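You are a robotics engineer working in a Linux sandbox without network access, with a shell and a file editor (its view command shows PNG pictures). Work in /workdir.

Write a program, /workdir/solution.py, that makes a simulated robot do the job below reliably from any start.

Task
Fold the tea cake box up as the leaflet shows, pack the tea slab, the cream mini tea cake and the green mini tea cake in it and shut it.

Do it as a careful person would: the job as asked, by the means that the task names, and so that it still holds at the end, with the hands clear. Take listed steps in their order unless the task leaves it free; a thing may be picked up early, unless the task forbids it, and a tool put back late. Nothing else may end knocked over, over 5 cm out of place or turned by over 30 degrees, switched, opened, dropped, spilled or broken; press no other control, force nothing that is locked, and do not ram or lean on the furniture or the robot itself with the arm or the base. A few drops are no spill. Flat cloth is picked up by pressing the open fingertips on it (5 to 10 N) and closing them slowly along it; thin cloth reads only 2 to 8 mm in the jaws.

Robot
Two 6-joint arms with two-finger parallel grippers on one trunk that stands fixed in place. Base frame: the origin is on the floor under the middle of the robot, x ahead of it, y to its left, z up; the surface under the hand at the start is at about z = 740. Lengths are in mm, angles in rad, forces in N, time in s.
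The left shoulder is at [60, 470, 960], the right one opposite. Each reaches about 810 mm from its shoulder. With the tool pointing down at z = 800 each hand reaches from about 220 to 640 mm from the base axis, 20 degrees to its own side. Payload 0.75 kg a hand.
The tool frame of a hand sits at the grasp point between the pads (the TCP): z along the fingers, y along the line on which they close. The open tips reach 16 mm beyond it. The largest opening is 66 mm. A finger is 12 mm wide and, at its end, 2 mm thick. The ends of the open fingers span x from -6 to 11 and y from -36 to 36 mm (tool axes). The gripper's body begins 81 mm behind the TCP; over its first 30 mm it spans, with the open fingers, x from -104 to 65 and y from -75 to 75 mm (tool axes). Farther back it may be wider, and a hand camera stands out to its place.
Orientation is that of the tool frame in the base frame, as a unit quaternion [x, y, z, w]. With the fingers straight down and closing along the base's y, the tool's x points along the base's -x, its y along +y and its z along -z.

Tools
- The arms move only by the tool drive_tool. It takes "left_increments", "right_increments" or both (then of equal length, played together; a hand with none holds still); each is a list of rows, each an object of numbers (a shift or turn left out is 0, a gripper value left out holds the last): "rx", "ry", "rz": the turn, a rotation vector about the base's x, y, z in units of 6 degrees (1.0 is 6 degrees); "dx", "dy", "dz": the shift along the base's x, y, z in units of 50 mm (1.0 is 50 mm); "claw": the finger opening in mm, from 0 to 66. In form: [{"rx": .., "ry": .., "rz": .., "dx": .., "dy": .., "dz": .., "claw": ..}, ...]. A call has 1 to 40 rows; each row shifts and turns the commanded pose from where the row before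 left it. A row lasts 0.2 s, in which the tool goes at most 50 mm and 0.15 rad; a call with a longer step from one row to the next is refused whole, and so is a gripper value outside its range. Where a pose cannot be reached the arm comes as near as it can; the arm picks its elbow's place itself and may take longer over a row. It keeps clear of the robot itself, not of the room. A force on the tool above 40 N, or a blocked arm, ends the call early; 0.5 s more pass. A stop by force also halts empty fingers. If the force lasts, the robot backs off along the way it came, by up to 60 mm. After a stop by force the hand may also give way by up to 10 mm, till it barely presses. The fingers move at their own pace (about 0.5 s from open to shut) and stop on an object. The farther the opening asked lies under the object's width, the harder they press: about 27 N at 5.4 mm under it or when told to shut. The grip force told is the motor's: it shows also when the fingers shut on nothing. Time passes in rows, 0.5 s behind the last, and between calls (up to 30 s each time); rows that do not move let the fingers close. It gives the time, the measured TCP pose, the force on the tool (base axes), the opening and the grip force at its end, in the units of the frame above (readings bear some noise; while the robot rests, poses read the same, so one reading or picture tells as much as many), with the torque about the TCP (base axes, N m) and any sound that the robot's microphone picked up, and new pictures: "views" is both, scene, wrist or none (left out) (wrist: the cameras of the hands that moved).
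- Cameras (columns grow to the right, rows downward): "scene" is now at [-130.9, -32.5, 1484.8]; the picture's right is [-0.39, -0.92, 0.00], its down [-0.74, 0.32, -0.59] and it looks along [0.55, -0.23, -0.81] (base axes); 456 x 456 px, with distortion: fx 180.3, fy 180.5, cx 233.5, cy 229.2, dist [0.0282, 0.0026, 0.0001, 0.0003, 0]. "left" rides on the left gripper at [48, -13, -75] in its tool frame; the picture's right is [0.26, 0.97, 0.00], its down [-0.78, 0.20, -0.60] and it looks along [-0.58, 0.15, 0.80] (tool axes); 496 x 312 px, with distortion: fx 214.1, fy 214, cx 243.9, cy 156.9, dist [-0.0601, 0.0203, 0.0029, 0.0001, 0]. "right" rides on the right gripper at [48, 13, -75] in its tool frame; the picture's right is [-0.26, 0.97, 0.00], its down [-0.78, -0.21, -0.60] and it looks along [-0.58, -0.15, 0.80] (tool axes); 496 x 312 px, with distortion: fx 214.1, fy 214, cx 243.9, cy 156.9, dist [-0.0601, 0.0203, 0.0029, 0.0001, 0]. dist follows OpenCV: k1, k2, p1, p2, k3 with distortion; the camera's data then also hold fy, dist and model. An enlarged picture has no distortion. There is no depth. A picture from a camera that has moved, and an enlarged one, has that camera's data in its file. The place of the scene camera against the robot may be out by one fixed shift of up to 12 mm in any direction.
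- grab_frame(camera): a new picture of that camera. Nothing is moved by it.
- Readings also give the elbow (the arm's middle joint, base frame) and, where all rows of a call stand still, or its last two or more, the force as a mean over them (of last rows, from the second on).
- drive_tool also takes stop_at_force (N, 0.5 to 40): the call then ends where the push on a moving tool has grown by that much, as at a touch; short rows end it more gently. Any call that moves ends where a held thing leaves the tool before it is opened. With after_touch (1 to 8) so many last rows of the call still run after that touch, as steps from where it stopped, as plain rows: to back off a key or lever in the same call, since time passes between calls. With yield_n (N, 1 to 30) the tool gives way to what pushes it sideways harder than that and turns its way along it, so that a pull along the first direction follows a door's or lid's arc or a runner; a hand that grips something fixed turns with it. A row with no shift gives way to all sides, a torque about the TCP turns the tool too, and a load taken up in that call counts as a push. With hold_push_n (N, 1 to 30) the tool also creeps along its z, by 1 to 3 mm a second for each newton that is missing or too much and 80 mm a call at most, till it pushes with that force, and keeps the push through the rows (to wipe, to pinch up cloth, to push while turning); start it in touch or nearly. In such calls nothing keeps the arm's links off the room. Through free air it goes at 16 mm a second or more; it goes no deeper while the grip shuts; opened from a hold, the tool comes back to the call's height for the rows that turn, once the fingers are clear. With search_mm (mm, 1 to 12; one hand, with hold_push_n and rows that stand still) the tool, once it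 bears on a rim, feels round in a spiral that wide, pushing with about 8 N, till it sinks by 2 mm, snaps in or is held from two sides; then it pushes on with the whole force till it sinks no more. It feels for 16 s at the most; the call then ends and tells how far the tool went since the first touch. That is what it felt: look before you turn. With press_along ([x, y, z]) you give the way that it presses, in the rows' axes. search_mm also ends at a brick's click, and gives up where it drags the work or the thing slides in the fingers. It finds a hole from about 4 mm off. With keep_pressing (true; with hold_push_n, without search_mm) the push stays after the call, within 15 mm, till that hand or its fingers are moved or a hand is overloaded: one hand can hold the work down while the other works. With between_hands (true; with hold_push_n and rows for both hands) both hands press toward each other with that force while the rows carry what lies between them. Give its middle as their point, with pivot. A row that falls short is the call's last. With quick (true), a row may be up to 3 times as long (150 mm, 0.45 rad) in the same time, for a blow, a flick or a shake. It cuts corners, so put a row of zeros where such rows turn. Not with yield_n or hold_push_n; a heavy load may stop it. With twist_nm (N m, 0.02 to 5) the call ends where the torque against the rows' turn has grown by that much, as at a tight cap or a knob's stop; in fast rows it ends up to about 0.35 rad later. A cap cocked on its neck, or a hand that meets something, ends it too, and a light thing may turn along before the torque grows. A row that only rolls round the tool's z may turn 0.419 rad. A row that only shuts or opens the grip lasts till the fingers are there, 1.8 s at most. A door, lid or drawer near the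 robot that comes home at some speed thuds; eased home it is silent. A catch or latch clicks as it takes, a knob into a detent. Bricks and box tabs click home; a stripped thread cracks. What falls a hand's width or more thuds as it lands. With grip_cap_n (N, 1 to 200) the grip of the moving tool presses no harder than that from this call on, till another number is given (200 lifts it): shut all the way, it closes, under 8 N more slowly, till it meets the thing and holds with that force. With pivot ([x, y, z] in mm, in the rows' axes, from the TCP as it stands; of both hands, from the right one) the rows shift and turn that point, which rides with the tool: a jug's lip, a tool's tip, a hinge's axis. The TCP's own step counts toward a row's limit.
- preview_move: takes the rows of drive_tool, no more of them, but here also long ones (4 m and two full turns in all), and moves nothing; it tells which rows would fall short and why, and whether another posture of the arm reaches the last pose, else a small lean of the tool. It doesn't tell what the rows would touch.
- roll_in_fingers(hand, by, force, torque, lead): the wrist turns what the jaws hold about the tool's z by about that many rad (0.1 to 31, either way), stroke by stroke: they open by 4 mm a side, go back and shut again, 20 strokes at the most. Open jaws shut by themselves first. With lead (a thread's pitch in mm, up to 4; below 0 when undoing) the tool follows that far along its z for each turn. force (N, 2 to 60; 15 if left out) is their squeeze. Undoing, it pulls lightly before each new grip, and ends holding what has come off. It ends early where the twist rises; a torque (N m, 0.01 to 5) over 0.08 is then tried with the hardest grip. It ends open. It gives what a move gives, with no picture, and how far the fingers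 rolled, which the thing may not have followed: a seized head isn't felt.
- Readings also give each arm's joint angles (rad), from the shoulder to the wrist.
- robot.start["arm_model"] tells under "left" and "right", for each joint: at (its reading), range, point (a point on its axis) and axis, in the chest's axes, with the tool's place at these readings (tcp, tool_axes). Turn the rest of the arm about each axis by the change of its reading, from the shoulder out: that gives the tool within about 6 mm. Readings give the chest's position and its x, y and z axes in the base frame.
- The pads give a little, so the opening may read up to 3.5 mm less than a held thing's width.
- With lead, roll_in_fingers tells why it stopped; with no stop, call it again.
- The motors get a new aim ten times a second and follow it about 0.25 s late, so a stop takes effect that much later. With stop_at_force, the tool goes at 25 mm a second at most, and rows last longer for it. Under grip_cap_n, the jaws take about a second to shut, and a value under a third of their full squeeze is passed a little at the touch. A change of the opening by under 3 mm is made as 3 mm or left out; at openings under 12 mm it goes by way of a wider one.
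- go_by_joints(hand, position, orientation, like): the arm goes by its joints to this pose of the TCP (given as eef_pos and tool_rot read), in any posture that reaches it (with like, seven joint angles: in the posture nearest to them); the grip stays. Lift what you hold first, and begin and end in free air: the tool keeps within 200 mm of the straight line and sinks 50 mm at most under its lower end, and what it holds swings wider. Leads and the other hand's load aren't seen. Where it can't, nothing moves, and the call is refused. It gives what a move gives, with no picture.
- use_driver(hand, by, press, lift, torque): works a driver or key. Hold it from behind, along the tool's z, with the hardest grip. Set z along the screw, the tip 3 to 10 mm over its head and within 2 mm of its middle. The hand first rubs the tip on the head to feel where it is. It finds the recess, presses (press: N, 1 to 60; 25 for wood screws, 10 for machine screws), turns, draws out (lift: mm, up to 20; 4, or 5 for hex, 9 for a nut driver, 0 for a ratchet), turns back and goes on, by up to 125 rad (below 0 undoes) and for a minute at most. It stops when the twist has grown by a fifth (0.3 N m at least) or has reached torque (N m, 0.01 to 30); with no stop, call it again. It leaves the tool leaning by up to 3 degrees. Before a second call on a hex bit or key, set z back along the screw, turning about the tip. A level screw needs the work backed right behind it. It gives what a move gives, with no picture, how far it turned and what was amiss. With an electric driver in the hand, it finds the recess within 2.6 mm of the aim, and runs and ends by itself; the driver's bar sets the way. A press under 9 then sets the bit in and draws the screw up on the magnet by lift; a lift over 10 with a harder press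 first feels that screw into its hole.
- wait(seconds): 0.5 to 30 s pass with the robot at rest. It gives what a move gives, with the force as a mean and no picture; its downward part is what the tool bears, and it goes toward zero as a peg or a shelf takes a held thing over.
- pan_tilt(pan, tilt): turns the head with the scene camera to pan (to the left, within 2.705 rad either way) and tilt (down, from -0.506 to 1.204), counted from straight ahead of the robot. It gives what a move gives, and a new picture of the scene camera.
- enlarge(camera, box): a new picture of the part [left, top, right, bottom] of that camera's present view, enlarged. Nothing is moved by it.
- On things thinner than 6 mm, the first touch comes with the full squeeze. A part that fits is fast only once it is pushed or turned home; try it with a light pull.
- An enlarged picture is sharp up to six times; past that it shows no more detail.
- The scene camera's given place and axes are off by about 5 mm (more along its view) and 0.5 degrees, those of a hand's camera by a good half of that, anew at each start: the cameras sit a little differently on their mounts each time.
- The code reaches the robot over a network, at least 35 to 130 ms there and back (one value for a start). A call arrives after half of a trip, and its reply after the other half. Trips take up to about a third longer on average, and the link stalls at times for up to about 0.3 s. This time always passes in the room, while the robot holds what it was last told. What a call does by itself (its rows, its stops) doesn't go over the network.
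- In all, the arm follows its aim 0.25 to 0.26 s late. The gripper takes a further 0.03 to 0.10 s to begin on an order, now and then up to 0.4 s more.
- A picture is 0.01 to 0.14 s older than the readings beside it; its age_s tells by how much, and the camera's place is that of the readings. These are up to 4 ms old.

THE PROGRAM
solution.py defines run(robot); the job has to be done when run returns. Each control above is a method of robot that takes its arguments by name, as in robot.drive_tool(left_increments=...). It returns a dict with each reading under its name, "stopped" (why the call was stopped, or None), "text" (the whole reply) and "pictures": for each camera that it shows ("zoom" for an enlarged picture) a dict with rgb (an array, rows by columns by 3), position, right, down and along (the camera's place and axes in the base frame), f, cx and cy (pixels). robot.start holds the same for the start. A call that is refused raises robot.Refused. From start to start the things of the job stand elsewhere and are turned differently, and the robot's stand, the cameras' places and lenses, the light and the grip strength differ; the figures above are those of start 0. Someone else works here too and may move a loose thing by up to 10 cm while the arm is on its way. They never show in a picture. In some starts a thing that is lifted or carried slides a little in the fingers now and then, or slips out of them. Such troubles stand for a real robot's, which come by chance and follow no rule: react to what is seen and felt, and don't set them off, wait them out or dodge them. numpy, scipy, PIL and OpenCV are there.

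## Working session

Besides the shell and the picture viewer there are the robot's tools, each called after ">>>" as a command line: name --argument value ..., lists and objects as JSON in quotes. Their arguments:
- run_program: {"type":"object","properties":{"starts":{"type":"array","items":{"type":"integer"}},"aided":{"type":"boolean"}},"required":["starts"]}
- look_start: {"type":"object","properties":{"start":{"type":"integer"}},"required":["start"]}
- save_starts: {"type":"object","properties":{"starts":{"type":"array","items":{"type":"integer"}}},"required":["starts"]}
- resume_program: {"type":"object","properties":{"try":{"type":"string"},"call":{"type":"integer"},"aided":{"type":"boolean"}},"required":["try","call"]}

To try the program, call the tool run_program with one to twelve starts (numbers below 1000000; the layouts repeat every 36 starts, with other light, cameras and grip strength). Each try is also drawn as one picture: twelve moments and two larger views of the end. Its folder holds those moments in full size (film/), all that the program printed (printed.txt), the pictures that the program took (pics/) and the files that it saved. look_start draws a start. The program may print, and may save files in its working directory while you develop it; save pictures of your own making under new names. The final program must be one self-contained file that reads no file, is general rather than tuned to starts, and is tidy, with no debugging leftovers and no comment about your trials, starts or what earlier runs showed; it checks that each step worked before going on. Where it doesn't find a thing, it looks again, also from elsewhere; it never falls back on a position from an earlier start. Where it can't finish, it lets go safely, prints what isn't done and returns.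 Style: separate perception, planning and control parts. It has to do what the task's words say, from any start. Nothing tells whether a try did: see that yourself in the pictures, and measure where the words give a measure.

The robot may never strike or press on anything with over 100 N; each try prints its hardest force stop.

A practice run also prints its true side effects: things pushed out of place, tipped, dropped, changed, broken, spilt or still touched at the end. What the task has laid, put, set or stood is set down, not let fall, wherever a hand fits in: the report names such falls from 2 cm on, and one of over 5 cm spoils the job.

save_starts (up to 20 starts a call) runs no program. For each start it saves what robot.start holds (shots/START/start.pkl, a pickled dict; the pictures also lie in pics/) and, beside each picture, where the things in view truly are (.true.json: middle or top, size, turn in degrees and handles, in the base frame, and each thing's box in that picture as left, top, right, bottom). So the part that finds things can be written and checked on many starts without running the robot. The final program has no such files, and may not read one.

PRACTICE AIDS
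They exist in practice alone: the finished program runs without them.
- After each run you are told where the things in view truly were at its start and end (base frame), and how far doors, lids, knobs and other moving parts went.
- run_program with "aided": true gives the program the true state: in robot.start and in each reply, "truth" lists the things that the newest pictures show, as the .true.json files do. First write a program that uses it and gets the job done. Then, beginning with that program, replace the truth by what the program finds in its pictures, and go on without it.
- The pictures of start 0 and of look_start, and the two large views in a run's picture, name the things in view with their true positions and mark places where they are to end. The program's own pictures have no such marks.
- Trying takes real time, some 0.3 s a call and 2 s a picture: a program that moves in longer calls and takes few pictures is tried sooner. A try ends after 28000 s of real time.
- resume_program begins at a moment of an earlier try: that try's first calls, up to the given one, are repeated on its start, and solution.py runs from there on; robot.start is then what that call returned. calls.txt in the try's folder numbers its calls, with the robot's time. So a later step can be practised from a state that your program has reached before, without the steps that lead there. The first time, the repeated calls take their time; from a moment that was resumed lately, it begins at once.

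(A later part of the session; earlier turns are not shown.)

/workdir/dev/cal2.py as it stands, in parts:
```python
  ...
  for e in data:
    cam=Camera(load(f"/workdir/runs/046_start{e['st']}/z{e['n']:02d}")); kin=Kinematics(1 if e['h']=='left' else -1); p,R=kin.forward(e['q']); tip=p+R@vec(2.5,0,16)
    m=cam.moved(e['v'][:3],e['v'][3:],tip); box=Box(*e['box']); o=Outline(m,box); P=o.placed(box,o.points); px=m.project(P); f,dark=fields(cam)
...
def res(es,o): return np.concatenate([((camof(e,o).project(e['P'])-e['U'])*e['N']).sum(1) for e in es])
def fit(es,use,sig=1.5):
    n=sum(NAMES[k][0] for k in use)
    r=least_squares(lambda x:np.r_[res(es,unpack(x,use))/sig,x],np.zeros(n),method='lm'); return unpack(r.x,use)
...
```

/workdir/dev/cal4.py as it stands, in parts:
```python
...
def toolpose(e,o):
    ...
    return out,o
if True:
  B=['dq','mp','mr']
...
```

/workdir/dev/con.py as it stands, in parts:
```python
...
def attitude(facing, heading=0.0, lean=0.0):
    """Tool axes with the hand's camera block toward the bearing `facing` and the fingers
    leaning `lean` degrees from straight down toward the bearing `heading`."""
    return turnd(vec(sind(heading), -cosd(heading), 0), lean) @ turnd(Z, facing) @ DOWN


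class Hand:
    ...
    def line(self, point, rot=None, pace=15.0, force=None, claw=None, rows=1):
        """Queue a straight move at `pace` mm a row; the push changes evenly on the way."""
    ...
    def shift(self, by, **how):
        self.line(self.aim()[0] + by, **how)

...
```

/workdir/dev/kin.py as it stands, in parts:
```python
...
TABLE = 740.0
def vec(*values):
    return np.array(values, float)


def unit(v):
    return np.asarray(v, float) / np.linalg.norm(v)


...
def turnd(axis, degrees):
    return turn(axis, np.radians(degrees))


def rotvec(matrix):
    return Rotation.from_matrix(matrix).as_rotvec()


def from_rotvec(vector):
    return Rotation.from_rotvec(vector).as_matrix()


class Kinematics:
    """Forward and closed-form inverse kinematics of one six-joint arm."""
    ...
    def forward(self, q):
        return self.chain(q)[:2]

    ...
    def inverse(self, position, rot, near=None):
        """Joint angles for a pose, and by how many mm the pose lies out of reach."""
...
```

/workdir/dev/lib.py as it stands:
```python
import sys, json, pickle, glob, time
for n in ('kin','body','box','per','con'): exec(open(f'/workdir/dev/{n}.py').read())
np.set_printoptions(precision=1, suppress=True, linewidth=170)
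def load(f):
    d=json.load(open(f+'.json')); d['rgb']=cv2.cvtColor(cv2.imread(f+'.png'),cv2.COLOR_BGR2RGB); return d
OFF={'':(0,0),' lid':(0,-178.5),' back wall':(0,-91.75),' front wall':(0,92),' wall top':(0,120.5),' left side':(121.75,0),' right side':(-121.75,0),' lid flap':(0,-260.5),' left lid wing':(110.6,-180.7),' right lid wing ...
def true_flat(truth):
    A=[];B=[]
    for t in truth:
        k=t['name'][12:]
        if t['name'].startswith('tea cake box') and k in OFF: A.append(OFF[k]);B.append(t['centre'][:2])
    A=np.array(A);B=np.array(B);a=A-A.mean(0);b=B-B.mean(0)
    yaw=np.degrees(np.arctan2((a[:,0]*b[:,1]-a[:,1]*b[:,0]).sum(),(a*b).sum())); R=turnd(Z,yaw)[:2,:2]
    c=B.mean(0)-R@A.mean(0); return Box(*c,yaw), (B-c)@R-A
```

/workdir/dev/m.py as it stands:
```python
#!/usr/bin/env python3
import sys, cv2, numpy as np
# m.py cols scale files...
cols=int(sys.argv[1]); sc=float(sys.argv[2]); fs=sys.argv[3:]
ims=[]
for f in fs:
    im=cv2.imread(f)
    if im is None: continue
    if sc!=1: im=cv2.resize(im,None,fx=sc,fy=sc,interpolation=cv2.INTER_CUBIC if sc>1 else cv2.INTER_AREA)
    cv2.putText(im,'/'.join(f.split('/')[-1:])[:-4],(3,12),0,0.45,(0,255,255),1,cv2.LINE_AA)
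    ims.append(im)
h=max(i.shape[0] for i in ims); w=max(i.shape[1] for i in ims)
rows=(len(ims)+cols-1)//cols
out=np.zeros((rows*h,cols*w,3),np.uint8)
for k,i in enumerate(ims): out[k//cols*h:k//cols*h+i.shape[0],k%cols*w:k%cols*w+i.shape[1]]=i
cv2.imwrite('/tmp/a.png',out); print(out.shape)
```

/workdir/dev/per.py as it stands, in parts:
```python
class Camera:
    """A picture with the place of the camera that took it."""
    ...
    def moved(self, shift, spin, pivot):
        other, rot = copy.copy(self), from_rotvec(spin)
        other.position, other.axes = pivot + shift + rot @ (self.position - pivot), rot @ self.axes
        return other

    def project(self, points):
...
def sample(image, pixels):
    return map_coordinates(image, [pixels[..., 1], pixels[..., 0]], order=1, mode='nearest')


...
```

```bash
cd /workdir && cat > /tmp/t.py <<'EOF'
exec(open('/workdir/dev/lib.py').read())
ims=[]
for st,n in (('4',1),('4',12),('6',1),('6',12)):
    log=pickle.load(open(f'/workdir/runs/046_start{st}/cal.pkl','rb')); e=[e for e in log[1:] if e['n']==n][0]
    cam=Camera(load(f'/workdir/runs/046_start{st}/z{n:02d}')); p,R=Kinematics(1 if e['h']=='left' else -1).forward(e['q'])
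    print(R.T@(cam.position-p),e['opening'],cam.focal,cam.middle,cam.dist); print((R.T@cam.axes).round(4)*1000)
    for s in (1,-1):
        P=np.array([(x,s*(e['opening']/2-1.5+dy),16) for x in (-2.5,7.5) for dy in (0,2)]); u=cam.project(P@R.T+p); c=u.mean(0).astype(int)
        im=cam.rgb[c[1]-30:c[1]+30,c[0]-30:c[0]+30]; im=cv2.resize((255*(im/255)**.6).astype(np.uint8),None,fx=6,fy=6,interpolation=cv2.INTER_CUBIC)
        for k in u: cv2.circle(im,tuple(((k-c+30.5)*6).astype(int)),2,(255,0,0),-1)
        ims.append(im)
cv2.imwrite('/tmp/a.png',np.vstack([np.hstack(ims[:4]),np.hstack(ims[4:])])[...,::-1])
EOF
python3 /tmp/t.py
```

```text
[ 47.9 -12.7 -75.1] 66.1 [214.1 214. ] [243.9 156.9] [-0.1  0.   0.   0.   0. ]
[[ 258.  -776.2 -575.3]
 [ 966.2  206.6  154.5]
 [  -1.1 -595.6  803.3]]
[ 47.9  12.5 -74.7] 66.1 [214.1 214. ] [243.9 156.9] [-0.1  0.   0.   0.   0. ]
[[-255.3 -775.2 -577.8]
 [ 966.9 -205.7 -151.1]
 [  -1.7 -597.2  802.1]]
[ 48.7 -13.  -74.8] 66.0 [214.1 214. ] [243.9 156.9] [-0.1  0.   0.   0.   0. ]
[[ 253.7 -776.7 -576.5]
 [ 967.3  204.4  150.3]
 [   1.1 -595.7  803.2]]
[ 49.3  12.1 -74. ] 66.0 [214.1 214. ] [243.9 156.9] [-0.1  0.   0.   0.   0. ]
[[-255.4 -775.6 -577.2]
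 [ 966.8 -206.8 -149.8]
 [  -3.2 -596.3  802.7]]
```

View /tmp/a.png

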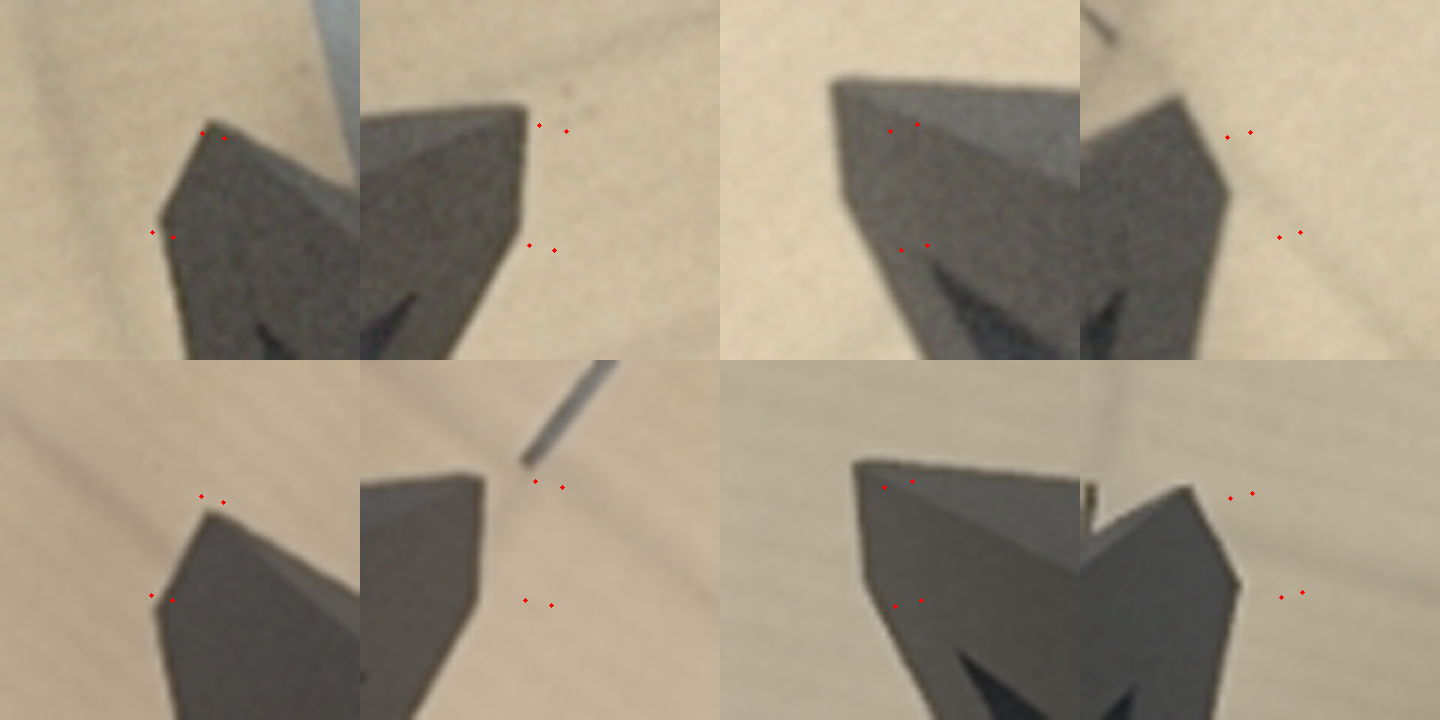

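```bash
cd /workdir && cat > dev/cal5.py <<'EOF'
import sys; sys.argv=sys.argv[:1]
exec(open('/workdir/dev/cal4.py').read().split('if True:')[0])
use=['dq','mp','mr','base','baser']; O=[fit(es,use) for es in G]
def tipmodel(g,opening):
    x0,x1,dy,z,th,a,b,c,d,k=g; P=[];W=[];S=[]
    for s in (1,-1):
        y=opening/2*k+dy
        segs=[((x0-a*22,y+b*22,z-22),(x0-a*2,y+b*2,z-2)),((x0+1.5,y,z),(x1-1.5,y,z)),((x1+c*2,y+th+d*2,z-2),(x1+c*14,y+th+d*14,z-14))]
        for (p,q),n in zip(segs,(8,5,8)):
            p=vec(*p)*(1,s,1);q=vec(*q)*(1,s,1); P+=list(np.linspace(p,q,n)); W+=[unit(q-p)*s]*n
    return np.array(P),np.array(W)
g0=vec(-2.5,7.5,0,16,1.5,.35,.105,.25,.42,1)
obs=[]
for es,o in zip(G,O):
    log=pickle.load(open(f"/workdir/runs/046_start{es[0]['st']}/cal.pkl",'rb')); op={e['n']:e['opening'] for e in log[1:]}
    for e in es:
        if op[e['n']]<20: continue
        cam=Camera(load(f"/workdir/runs/046_start{e['st']}/z{e['n']:02d}")); cam.position=e['mp']+o['mp']; cam.axes=from_rotvec(o['mr'])@e['mr']
        P,W=tipmodel(g0,op[e['n']]); u=cam.project(P); t=cam.project(P+W)-u; N=t[:,::-1]*(-1,1)/np.linalg.norm(t,axis=1,keepdims=True)
        br=cv2.GaussianBlur(cam.rgb.sum(2),(0,0),.6); st=np.arange(-8,8.1,.5); lv=sample(br,u[:,None]+st[:,None]*N[:,None]); dr=lv[:,4:]-lv[:,:-4]
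        if dr.max(1).mean()<-dr.min(1).mean(): dr=-dr; sg=-1
        else: sg=1
        w=np.maximum(dr,0)**4+1e-9; off=(st[2:-2]*w).sum(1)/w.sum(1); ok=dr.max(1)>120; cam.rgb=None
        obs.append((len(obs) and 0 or [x is es for x in G].index(True),cam,op[e['n']],u+off[:,None]*N,N,ok))
print(sg,len(obs),np.mean([o[5].mean() for o in obs]))
def f(x):
    r=[]
    for i,cam,opn,U,N,ok in obs:
        c=copy.copy(cam); c.position=cam.position+x[10+3*i:13+3*i]; r.append(((c.project(tipmodel(x[:10],opn)[0])-U)*N).sum(1)[ok])
    return np.r_[np.concatenate(r),x[10:]*1,(x[:10]-g0)*vec(.3,.3,.3,.3,.3,3,3,3,3,3)]
r=least_squares(f,np.r_[g0,np.zeros(24)],loss='soft_l1',f_scale=.5); np.set_printoptions(precision=3)
print(r.x[:10],np.median(abs(r.fun))); np.set_printoptions(precision=1); print(r.x[10:].reshape(8,3))
EOF
time python3 dev/cal5.py
```

```text
-1 56 0.9549319727891156
[-52.785 -33.136  -0.156 111.265   6.333   0.356   0.092   0.172   0.419   2.056] 0.2959563160965275
[[ -3.4 -16.3  -1.2]
 [  0.5  10.7  -4.1]
 [ -2.5 -12.8   2.8]
 [  0.2   8.5   1.8]
 [  0.9 -12.   -0.7]
 [ -0.8  17.8  -4. ]
 [  1.1 -10.    4. ]
 [  0.4  15.8   0.3]]
real	0m31.014s
user	0m33.268s
sys	0m0.144s
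```

```bash
cd /workdir && sed -i 's/vec(.3,.3,.3,.3,.3,3,3,3,3,3)/vec(.3,.3,.3,.3,.3,3,3,3,3,1e5)/' dev/cal5.py && cat >> dev/cal5.py <<'EOF'
for o in (30,66): print(o,np.median(abs(np.concatenate([((cam.moved(r.x[10+3*i:13+3*i],0*X,0*X).project(tipmodel(r.x[:10],opn)[0])-U)*N).sum(1)[ok] for i,cam,opn,U,N,ok in obs if abs(opn-o)<5]))))
print(sorted(set(round(o[2],1) for o in obs)))
EOF
time python3 dev/cal5.py
```

```text
-1 56 0.9549319727891156
[-1.501  8.008  0.011 15.99   3.327  0.349  0.095  0.219  0.384  1.   ] 0.39697706909735186
[[-0.2 -0.2 -0.9]
 [ 0.  -0.6 -0.2]
 [-0.1  0.   0.1]
 [ 0.6 -0.4  0.1]
 [ 0.1 -0.2  0.1]
 [ 0.5  0.3  0.7]
 [-0.3  0.4 -0.6]
 [-0.6 -0.3  0.3]]
30 0.21187503731744078
66 0.45725302832195625
[30.0, 30.1, 65.6, 65.7, 65.9, 66.0, 66.1]
real	0m25.525s
user	0m26.705s
sys	0m0.203s
```

```bash
cd /workdir && cat > /tmp/t.py <<'EOF'
exec(open('/workdir/dev/lib.py').read())
ims=[]
for st in range(12):
    T=json.load(open(f'shots/{st}/pics/000_scene.true.json')); T=T if isinstance(T,list) else T['things']
    print(st,[(t['name'][:9],[int(v) for v in t.get('centre') or t.get('top')],[int(v) for v in t['size']] if 'leaf' in t['name'] else '',int(t['yaw'])) for t in T if not t['name'].startswith('tea cake box ') and 'goal' not in t['name']])
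    cam=Camera(load(f'shots/{st}/pics/000_scene'))
    xs,ys=np.meshgrid(np.arange(850,50,-2.5),np.arange(550,-650,-2.5),indexing='ij'); u=cam.project(np.stack([xs,ys,0*xs+TABLE],-1)).astype(np.float32)
    im=cv2.remap(cam.rgb,u[...,0],u[...,1],cv2.INTER_CUBIC).clip(0,255).astype(np.uint8)
    for x in range(200,801,200): cv2.line(im,(0,int((850-x)/2.5)),(480,int((850-x)/2.5)),(255,0,0),1)
    for y in range(-400,401,400): cv2.line(im,(int((550-y)/2.5),0),(int((550-y)/2.5),320),(255,0,0),1)
    cv2.putText(im,str(st),(3,20),0,.7,(255,255,0),2); ims.append(im)
cv2.imwrite('/tmp/a.png',np.vstack([np.hstack(ims[i:i+3]) for i in range(0,12,3)])[...,::-1])
EOF
python3 /tmp/t.py
```

```text
0 [('tea cake ', [318, 72, 741], '', 180), ('tea slab', [495, -240, 750], '', -43), ('mini tea ', [328, -299, 750], '', 177), ('mini tea ', [514, -337, 750], '', 97), ('leaflet', [681, -150, 873], [420, 193, 265], 90)]
1 [('tea cake ', [455, 257, 741], '', 142), ('tea slab', [436, -70, 750], '', 70), ('mini tea ', [320, -108, 750], '', -62), ('mini tea ', [542, -185, 750], '', -139)]
2 [('tea cake ', [491, 216, 741], '', 165), ('tea slab', [582, -244, 750], '', 73), ('mini tea ', [412, -170, 750], '', -122), ('mini tea ', [465, -300, 750], '', -17)]
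3 [('tea cake ', [415, 174, 741], '', 158), ('tea slab', [553, -247, 750], '', -30), ('mini tea ', [418, -305, 750], '', 19), ('mini tea ', [396, -168, 750], '', -106)]
4 [('tea cake ', [359, 79, 741], '', -150), ('tea slab', [457, -324, 750], '', -74), ('mini tea ', [359, -229, 750], '', 10), ('mini tea ', [323, -350, 750], '', 165)]
5 [('tea cake ', [394, 104, 741], '', 177), ('tea slab', [381, -268, 750], '', 155), ('mini tea ', [490, -294, 750], '', -36), ('mini tea ', [350, -437, 750], '', 154)]
6 [('tea cake ', [417, 109, 741], '', 154), ('tea slab', [578, -226, 750], '', -85), ('mini tea ', [441, -216, 750], '', 14), ('mini tea ', [354, -275, 750], '', 87)]
7 [('tea cake ', [488, 251, 741], '', 154), ('tea slab', [592, -128, 750], '', 126), ('mini tea ', [374, -105, 750], '', 113), ('mini tea ', [472, -234, 750], '', 89)]
8 [('tea cake ', [343, 135, 741], '', 179), ('tea slab', [426, -229, 750], '', 161), ('mini tea ', [356, -328, 750], '', 5), ('mini tea ', [311, -215, 750], '', 135)]
9 [('tea cake ', [495, 193, 741], '', 165), ('tea slab', [622, -257, 750], '', -94), ('mini tea ', [388, -219, 750], '', 121), ('mini tea ', [609, -146, 750], '', 171), ('blue samp', [528, -660, 803], '', -90), ('filling b', [500, -720, 754], '', -90)]
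10 [('tea cake ', [325, 216, 741], '', -165), ('tea slab', [450, -114, 750], '', -164), ('mini tea ', [336, -123, 750], '', 90), ('mini tea ', [364, -249, 750], '', -134)]
11 [('tea cake ', [444, 122, 741], '', 161), ('tea slab', [574, -230, 750], '', 118), ('mini tea ', [407, -229, 750], '', 10), ('mini tea ', [532, -381, 750], '', -172)]
```

View /tmp/a.png

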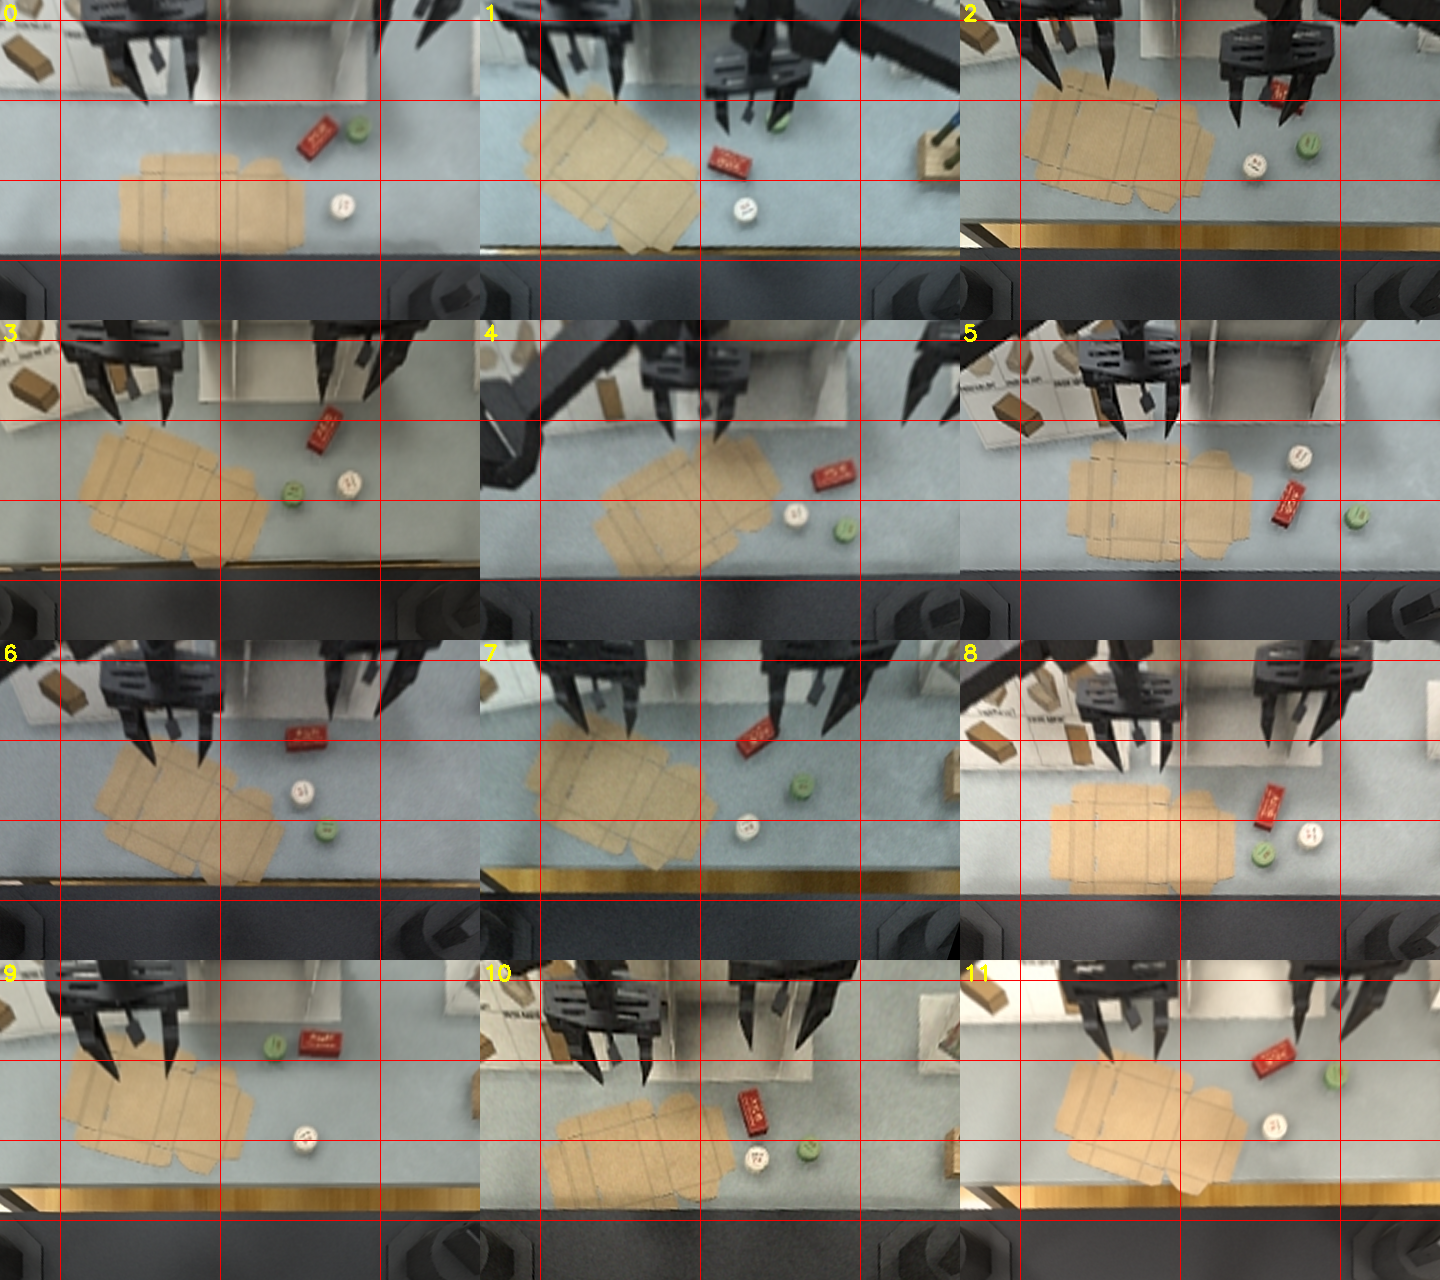

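>>> run_program --starts '[5]' --aided true

```text
start 5: the program ran to its end; ended at 103 s after 51 calls; force stops 0; side effects: none; picture: runs/047_start5/film.png
truly, at the start (base frame, mm): tea cake box middle [394.0, 104.0, 741.0], turned 177.0 degrees; tea slab middle [381.0, -268.0, 750.0], turned 155.0 degrees; tea cake box inside top [393.0, 102.0, 743.0], turned 177.0 degrees; mini tea cake middle [490.0, -294.0, 750.0], turned -36.0 degrees; mini tea cake middle [350.0, -437.0, 750.0], turned 154.0 degrees; tea cake box back wall middle [389.0, 12.0, 741.0], turned to -0.0 degrees (shut 90.0, open 0.0); tea cake box right back ear middle [268.0, 19.0, 741.0], turned to 0.0 degrees (shut 90.0, open 0.0); tea cake box right side middle [272.0, 110.0, 741.0], turned to 0.0 degrees (shut 90.0, open 0.0); tea cake box lid middle [385.0, -74.0, 741.0], turned to -0.0 degrees (shut 90.0, open 0.0); tea cake box right lid wing middle [274.0, -71.0, 741.0], turned to 0.0 degrees (shut 90.0, open 0.0); tea cake box front wall middle [398.0, 196.0, 741.0], turned to -0.0 degrees (shut 90.0, open 0.0); tea cake box right front ear middle [277.0, 202.0, 741.0], turned to -0.0 degrees (shut 90.0, open 0.0); tea cake box left back ear middle [510.0, 7.0, 741.0], turned to 0.0 degrees (shut 90.0, open 0.0); tea cake box left side middle [515.0, 98.0, 741.0], turned to 0.0 degrees (shut 90.0, open 0.0); tea cake box wall top middle [400.0, 224.0, 741.0], turned to -0.0 degrees (shut 90.0, open 0.0); tea cake box left lid wing middle [495.0, -83.0, 741.0], turned to 0.0 degrees (shut 90.0, open 0.0)
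truly, at the end (base frame, mm): tea cake box middle [395.0, 104.0, 742.0], turned 177.0 degrees; tea slab middle [381.0, -268.0, 750.0], turned 155.0 degrees; tea cake box inside top [394.0, 102.0, 743.0], turned 177.0 degrees; mini tea cake middle [490.0, -294.0, 750.0], turned -36.0 degrees; mini tea cake middle [350.0, -437.0, 750.0], turned 154.0 degrees; tea cake box inner wall middle [402.0, 252.0, 741.0], turned to -0.0 degrees (shut 90.0, open 0.0); tea cake box wall top middle [401.0, 224.0, 742.0], turned to -0.0 degrees (shut 90.0, open 0.0); tea cake box front wall middle [399.0, 196.0, 742.0], turned to -0.0 degrees (shut 90.0, open 0.0); tea cake box lid flap middle [381.0, -156.0, 741.0], turned to -0.0 degrees (shut 90.0, open 0.0); tea cake box right front ear middle [278.0, 203.0, 742.0], turned to -0.0 degrees (shut 90.0, open 0.0); tea cake box left front ear middle [521.0, 190.0, 742.0], turned to -0.0 degrees (shut 90.0, open 0.0); tea cake box lid middle [386.0, -74.0, 742.0], turned to -0.0 degrees (shut 90.0, open 0.0); tea cake box right side middle [273.0, 110.0, 742.0], turned to 0.0 degrees (shut 90.0, open 0.0); tea cake box left lid wing middle [496.0, -83.0, 742.0], turned to 0.0 degrees (shut 90.0, open 0.0); leaflet middle [643.0, 285.0, 873.0], turned -82.0 degrees; tea cake box right lid wing middle [275.0, -71.0, 742.0], turned to 0.0 degrees (shut 90.0, open 0.0)
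truly, parts that move: tea cake box back wall turns from 90 (shut) to 0 (open) degrees: -0 at the start, -0 to 0.1 on the way, 0.1 at the end; tea cake box right back ear turns from 90 (shut) to 0 (open) degrees: 0 at the start, 0 to 0.1 on the way, 0.1 at the end; tea cake box right side turns from 90 (shut) to 0 (open) degrees: 0 at the start, 0 to 0 on the way, 0 at the end; tea cake box lid turns from 90 (shut) to 0 (open) degrees: -0 at the start, -0 to -0 on the way, -0 at the end; tea cake box right lid wing turns from 90 (shut) to 0 (open) degrees: 0 at the start, 0 to 0 on the way, 0 at the end; tea cake box front wall turns from 90 (shut) to 0 (open) degrees: -0 at the start, -0 to -0 on the way, -0 at the end; tea cake box right front ear turns from 90 (shut) to 0 (open) degrees: -0 at the start, -0 to -0 on the way, -0 at the end; tea cake box left back ear turns from 90 (shut) to 0 (open) degrees: 0 at the start, 0 to 0.1 on the way, 0.1 at the end
zero left [-1.6  1.8  4.6  2.9 -1.8 -2.6]
zero right [0.4 4.2 0.3 0.6 2.6 0.5]
```

```bash
cd /workdir && ln -sfn 047_start5 runs/046_start5 && cp /tmp/cal1.pkl /tmp/cal1_old.pkl && python3 dev/cal1.py 2 3 4 5 6 | grep -A19 '^5' | cut -c1-100; rm /tmp/cal2.pkl; cat > dev/cal6.py <<'EOF'
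import sys; sys.argv=sys.argv[:1]
exec(open('/workdir/dev/cal4.py').read().split('if True:')[0])
use=['dq','mp','mr','base','baser']
def att(facing,heading=0,lean=0): return attitude(facing,heading,lean)
for h,poses in (('left',dict(far=((520,100,745),turnd(Y,10)@att(90,-90,24)),earF=((470,150,760),att(90,-90,15)),earN=((280,150,760),att(90,-90,0)),inner=((380,230,745),att(0,-90,20)),tuck=((380,130,770),att(0,-90,40)),latch=((388,123,750),att(0,180,6)),shut=((400,102,793),att(0,-90,45)))),
                ('right',dict(near=((275,30,745),turnd(Y,-10)@att(-90,90,24)),earF=((470,-20,760),att(-90,90,25)),earN=((280,-20,760),att(-90,90,0)),wingF=((515,-80,745),turnd(Y,10)@att(-90,90,24)),flap=((380,-165,745),att(0,90,9)),corner=((300,100,795),att(-70,10,16)),slab=((400,13,760),att(180,0,20)),cake=((440,66,760),att(-90,90,28)),lid=((400,0,800),att(0,90,36))))):
    es=[e for e in data if e['st']=='5' and e['h']==h]; o=fit(es,use); print(h,round(float(np.std(res(es,o))),2),*[f"{k}={o[k]*(1 if k in('mp','base','toolp') else 57.3)}" for k in use])
    kin=Kinematics(1 if h=='left' else -1)
    for k,(p,R) in poses.items():
        q=kin.inverse(vec(*p)-R@vec(2.5,0,16),R)[0]; P,T=toolpose(dict(h=h,q=q,drag=0*q),o); print('  ',k,P+T@vec(2.5,0,16)-p,np.degrees(rotvec(T@R.T)))
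log=pickle.load(open('/workdir/runs/047_start5/cal.pkl','rb')); print([e['opening'] for e in log[1:]])
EOF
python3 dev/cal6.py
```

```text
5 [393.7 103.8  -2.9] 0.964813482425356
l a 209 0.96 dp [-1.9  1.3  1.5] dr [-1.3  0.3  2.4] | tool dp [-0.5  1.9 -1.9] dr [ 0.9  1.3 -2.2] 
l b 174 0.98 dp [-2.6  0.8  1.3] dr [-1.6  0.4  2.1] | tool dp [-0.6  2.6 -1.4] dr [-0.   1.6 -2.2] 
l c 101 0.99 dp [-0.9  1.4  1.3] dr [-1.2  0.3  2.2] | tool dp [-0.6  0.9 -1.8] dr [ 0.8  1.2 -2.1] 
l d 129 0.98 dp [-2.9  0.4  0.7] dr [-1.1 -0.1  2.4] | tool dp [-0.1  2.9 -0.8] dr [ 1.1  1.1 -2.1] 
l e 201 0.96 dp [ 1.7 -0.9  1.3] dr [-1.3  0.1  2.2] | tool dp [-1.8 -1.1 -1.1] dr [ 1.3 -0.3 -2.2] 
l f 71 0.96 dp [4.6 1.6 1.1] dr [0.1 0.7 2.5] | tool dp [-4.6  0.4 -1.9] dr [-0.1 -1.3 -2.3] q [ 45.
l g 174 0.95 dp [-6.5 -1.7 -0. ] dr [-2.  -0.1  1.8] | tool dp [-3.5  5.3 -2.2] dr [-0.9  0.9 -2.4] 
l h 244 0.99 dp [ 0.2 -5.9  2.9] dr [-0.9 -0.1  2.4] | tool dp [-6.3  0.2 -1.9] dr [-0.5 -0.9 -2.3] 
l a 211 0.99 dp [-1.8  1.2  1.6] dr [-1.2  0.3  2.4] | tool dp [-0.3  1.8 -2. ] dr [ 0.9  1.2 -2.2] 
r a 212 0.9 dp [ 2.2 -0.3  2.3] dr [-0.4  0.7 -1.5] | tool dp [ 0.9  2.2 -2.1] dr [-0.1 -0.4  1.7] q
r b 149 0.97 dp [ 4.  -0.7  3.1] dr [-0.4  0.3 -2. ] | tool dp [-0.2  4.  -3.1] dr [-0.1 -0.4  2.1] 
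r c 121 0.82 dp [1.6 0.  1.9] dr [-0.5  0.7 -1.4] | tool dp [ 1.   1.6 -1.6] dr [-0.1 -0.5  1.6] q [
r d 144 0.96 dp [1.9 0.4 2.6] dr [-0.5  0.4 -1.6] | tool dp [ 1.4  1.9 -2.2] dr [-0.3 -0.5  1.7] q [
r e 177 0.98 dp [0.4 1.3 2.3] dr [-0.5  0.  -1.8] | tool dp [-0.4  1.7 -2.1] dr [ 0.5 -0.3  1.8] q [
r f 127 0.95 dp [-2.7  1.9  2.8] dr [-0.4  1.3 -0.9] | tool dp [ 2.7  3.3 -0.7] dr [0.4 0.3 1.5] q [
r g 253 0.88 dp [ 2.7 -1.2  3.3] dr [ 0.3 -0.  -1.9] | tool dp [ 3.7  1.2 -2.2] dr [-0.4  0.   1.9] 
r h 219 0.87 dp [-1.2 -0.7  2.7] dr [-0.7  0.1 -1.8] | tool dp [ 0.3  1.2 -2.7] dr [0.2 0.7 1.8] q [
r a 217 0.89 dp [ 2.2 -0.4  2.2] dr [-0.4  0.7 -1.5] | tool dp [ 0.7  2.2 -2.1] dr [-0.1 -0.4  1.7] 
6 [416.9 108.4 -26. ] 0.6352575574665767
left 0.36 dq=[-0.1 -0.  -0.1  0.8 -1.1  1.5] mp=[-3.7  1.3 -0.1] mr=[ 0.   0.2 -0. ] base=[-5.2  0.7  0.9] baser=[ 0.1 -0.   0.1]
   far [ 0.3 -0.8  2.2] [-0.6 -0.1  2.4]
   earF [ 0.1 -1.   2.1] [-0.9 -0.4  2.4]
   earN [-2.3 -3.2  1. ] [-1.2 -0.3  2.4]
   inner [0.9 0.9 1.5] [-0.3 -0.4  2.7]
   tuck [1.3 2.5 0.5] [0.2 0.4 2.6]
   latch [-1.6 -2.8  0.9] [-1.  -0.5  2.3]
   shut [1.5 2.3 0.7] [0.2 0.6 2.6]
right 0.42 dq=[ 0.2 -0.5  0.  -0.7  0.4  2.3] mp=[ 0.8  1.8 -1.8] mr=[-0. -0.  0.] base=[ 2.2  0.9 -0.4] baser=[-0.2  0.3  0.1]
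   near [-0.3  1.1  0.7] [ 0.   0.8 -1.3]
   earF [-0.   0.8 -0.2] [-0.6  0.8 -1.3]
   earN [1.3 0.3 1.1] [-0.4 -0.3 -1.6]
   wingF [ 0.3  0.4 -0.4] [-1.   0.8 -1.4]
   flap [0.6 0.5 0.2] [-0.5  0.3 -1.4]
   corner [1.4 0.5 2.1] [ 0.3 -0.3 -1.9]
   slab [1.4 0.9 1.7] [ 0.3 -0.4 -1.7]
   cake [-0.   0.8 -0. ] [-0.5  0.8 -1.4]
   lid [-1.   1.3 -0.1] [-0.4  1.2 -0.9]
[66.0, 0.0, 30.0, 66.0, 66.0, 0.0, 66.0, 66.0, 66.0, 66.0, 66.0, 66.0, 0.0, 30.0, 66.0, 66.0, 0.0, 65.5, 65.5, 65.5, 65.5, 65.8]
```

```bash
cd /workdir
ls runs/0{19,24,25,33,36,39,45}_start5/z*.png; python3 dev/m.py 3 0.9 runs/019_start5/z00.png runs/024_start5/z00.png runs/025_start5/z00.png runs/036_start5/z00.png runs/039_start5/z01.png runs/045_start5/z02.png
```

```text
runs/019_start5/z00.png
runs/024_start5/z00.png
runs/025_start5/z00.png
runs/025_start5/z01.png
runs/033_start5/z00.png
runs/033_start5/z01.png
runs/036_start5/z00.png
runs/039_start5/z00.png
runs/039_start5/z01.png
runs/039_start5/z02.png
runs/039_start5/z03.png
runs/039_start5/z04.png
runs/045_start5/z00.png
runs/045_start5/z01.png
runs/045_start5/z02.png
(820, 1230, 3)
```

View /tmp/a.png

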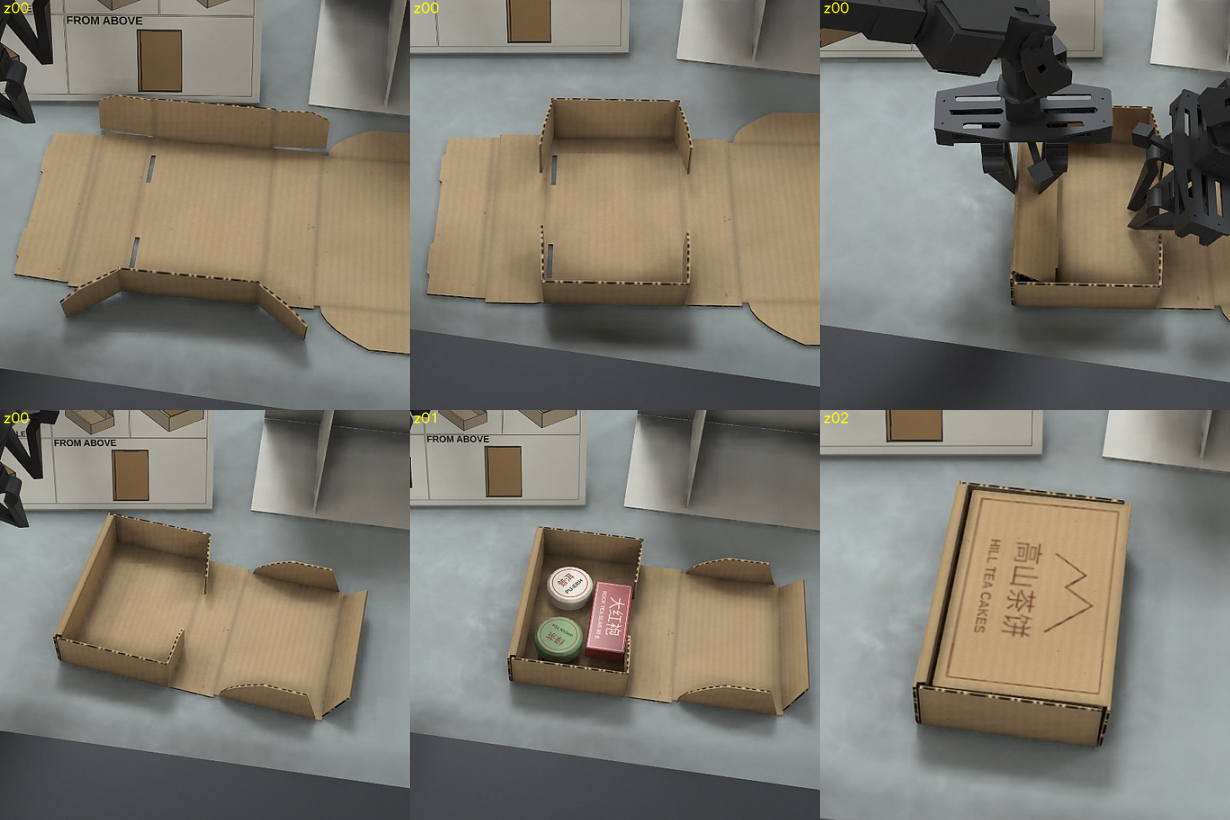

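```bash
cd /workdir && cat > /tmp/t.py <<'EOF'
exec(open('/workdir/dev/lib.py').read())
rows=[]
for f in ('runs/046_start4/z00','runs/025_start5/z00','runs/039_start5/z01'):
    cam=Camera(load(f)); im=cv2.GaussianBlur(cam.rgb,(0,0),0.6); print(cam.size,cam.focal,cam.position)
    w=(im[...,0]-im[...,2])/(im[...,0]+im[...,2]+40); g=np.log(im.sum(2)+90)
    t=cv2.GaussianBlur(abs(g-cv2.medianBlur(g,5)),(0,0),1.2)
    t2=cv2.GaussianBlur(cv2.morphologyEx(g,cv2.MORPH_BLACKHAT,np.ones((7,7))),(0,0),1.2)
    v=lambda a,lo,hi:cv2.cvtColor(np.uint8(np.clip((a-lo)/(hi-lo),0,1)*255),cv2.COLOR_GRAY2RGB)
    rows.append(np.hstack([np.uint8(cam.rgb),v(w,-.15,.45),v(t,0,.1),v(t2,0,.4)]))
cv2.imwrite('/tmp/a.png',cv2.resize(np.vstack(rows)[...,::-1],None,fx=.85,fy=.85,interpolation=cv2.INTER_AREA))
EOF
python3 /tmp/t.py
```

```text
[456. 456.] [659.5 659.5] [-126.    12.1 1483.9]
[456. 456.] [1018.5 1018.5] [-127.    12.3 1483.7]
[456. 456.] [835.1 835.1] [-126.2   12.2 1483.8]
```

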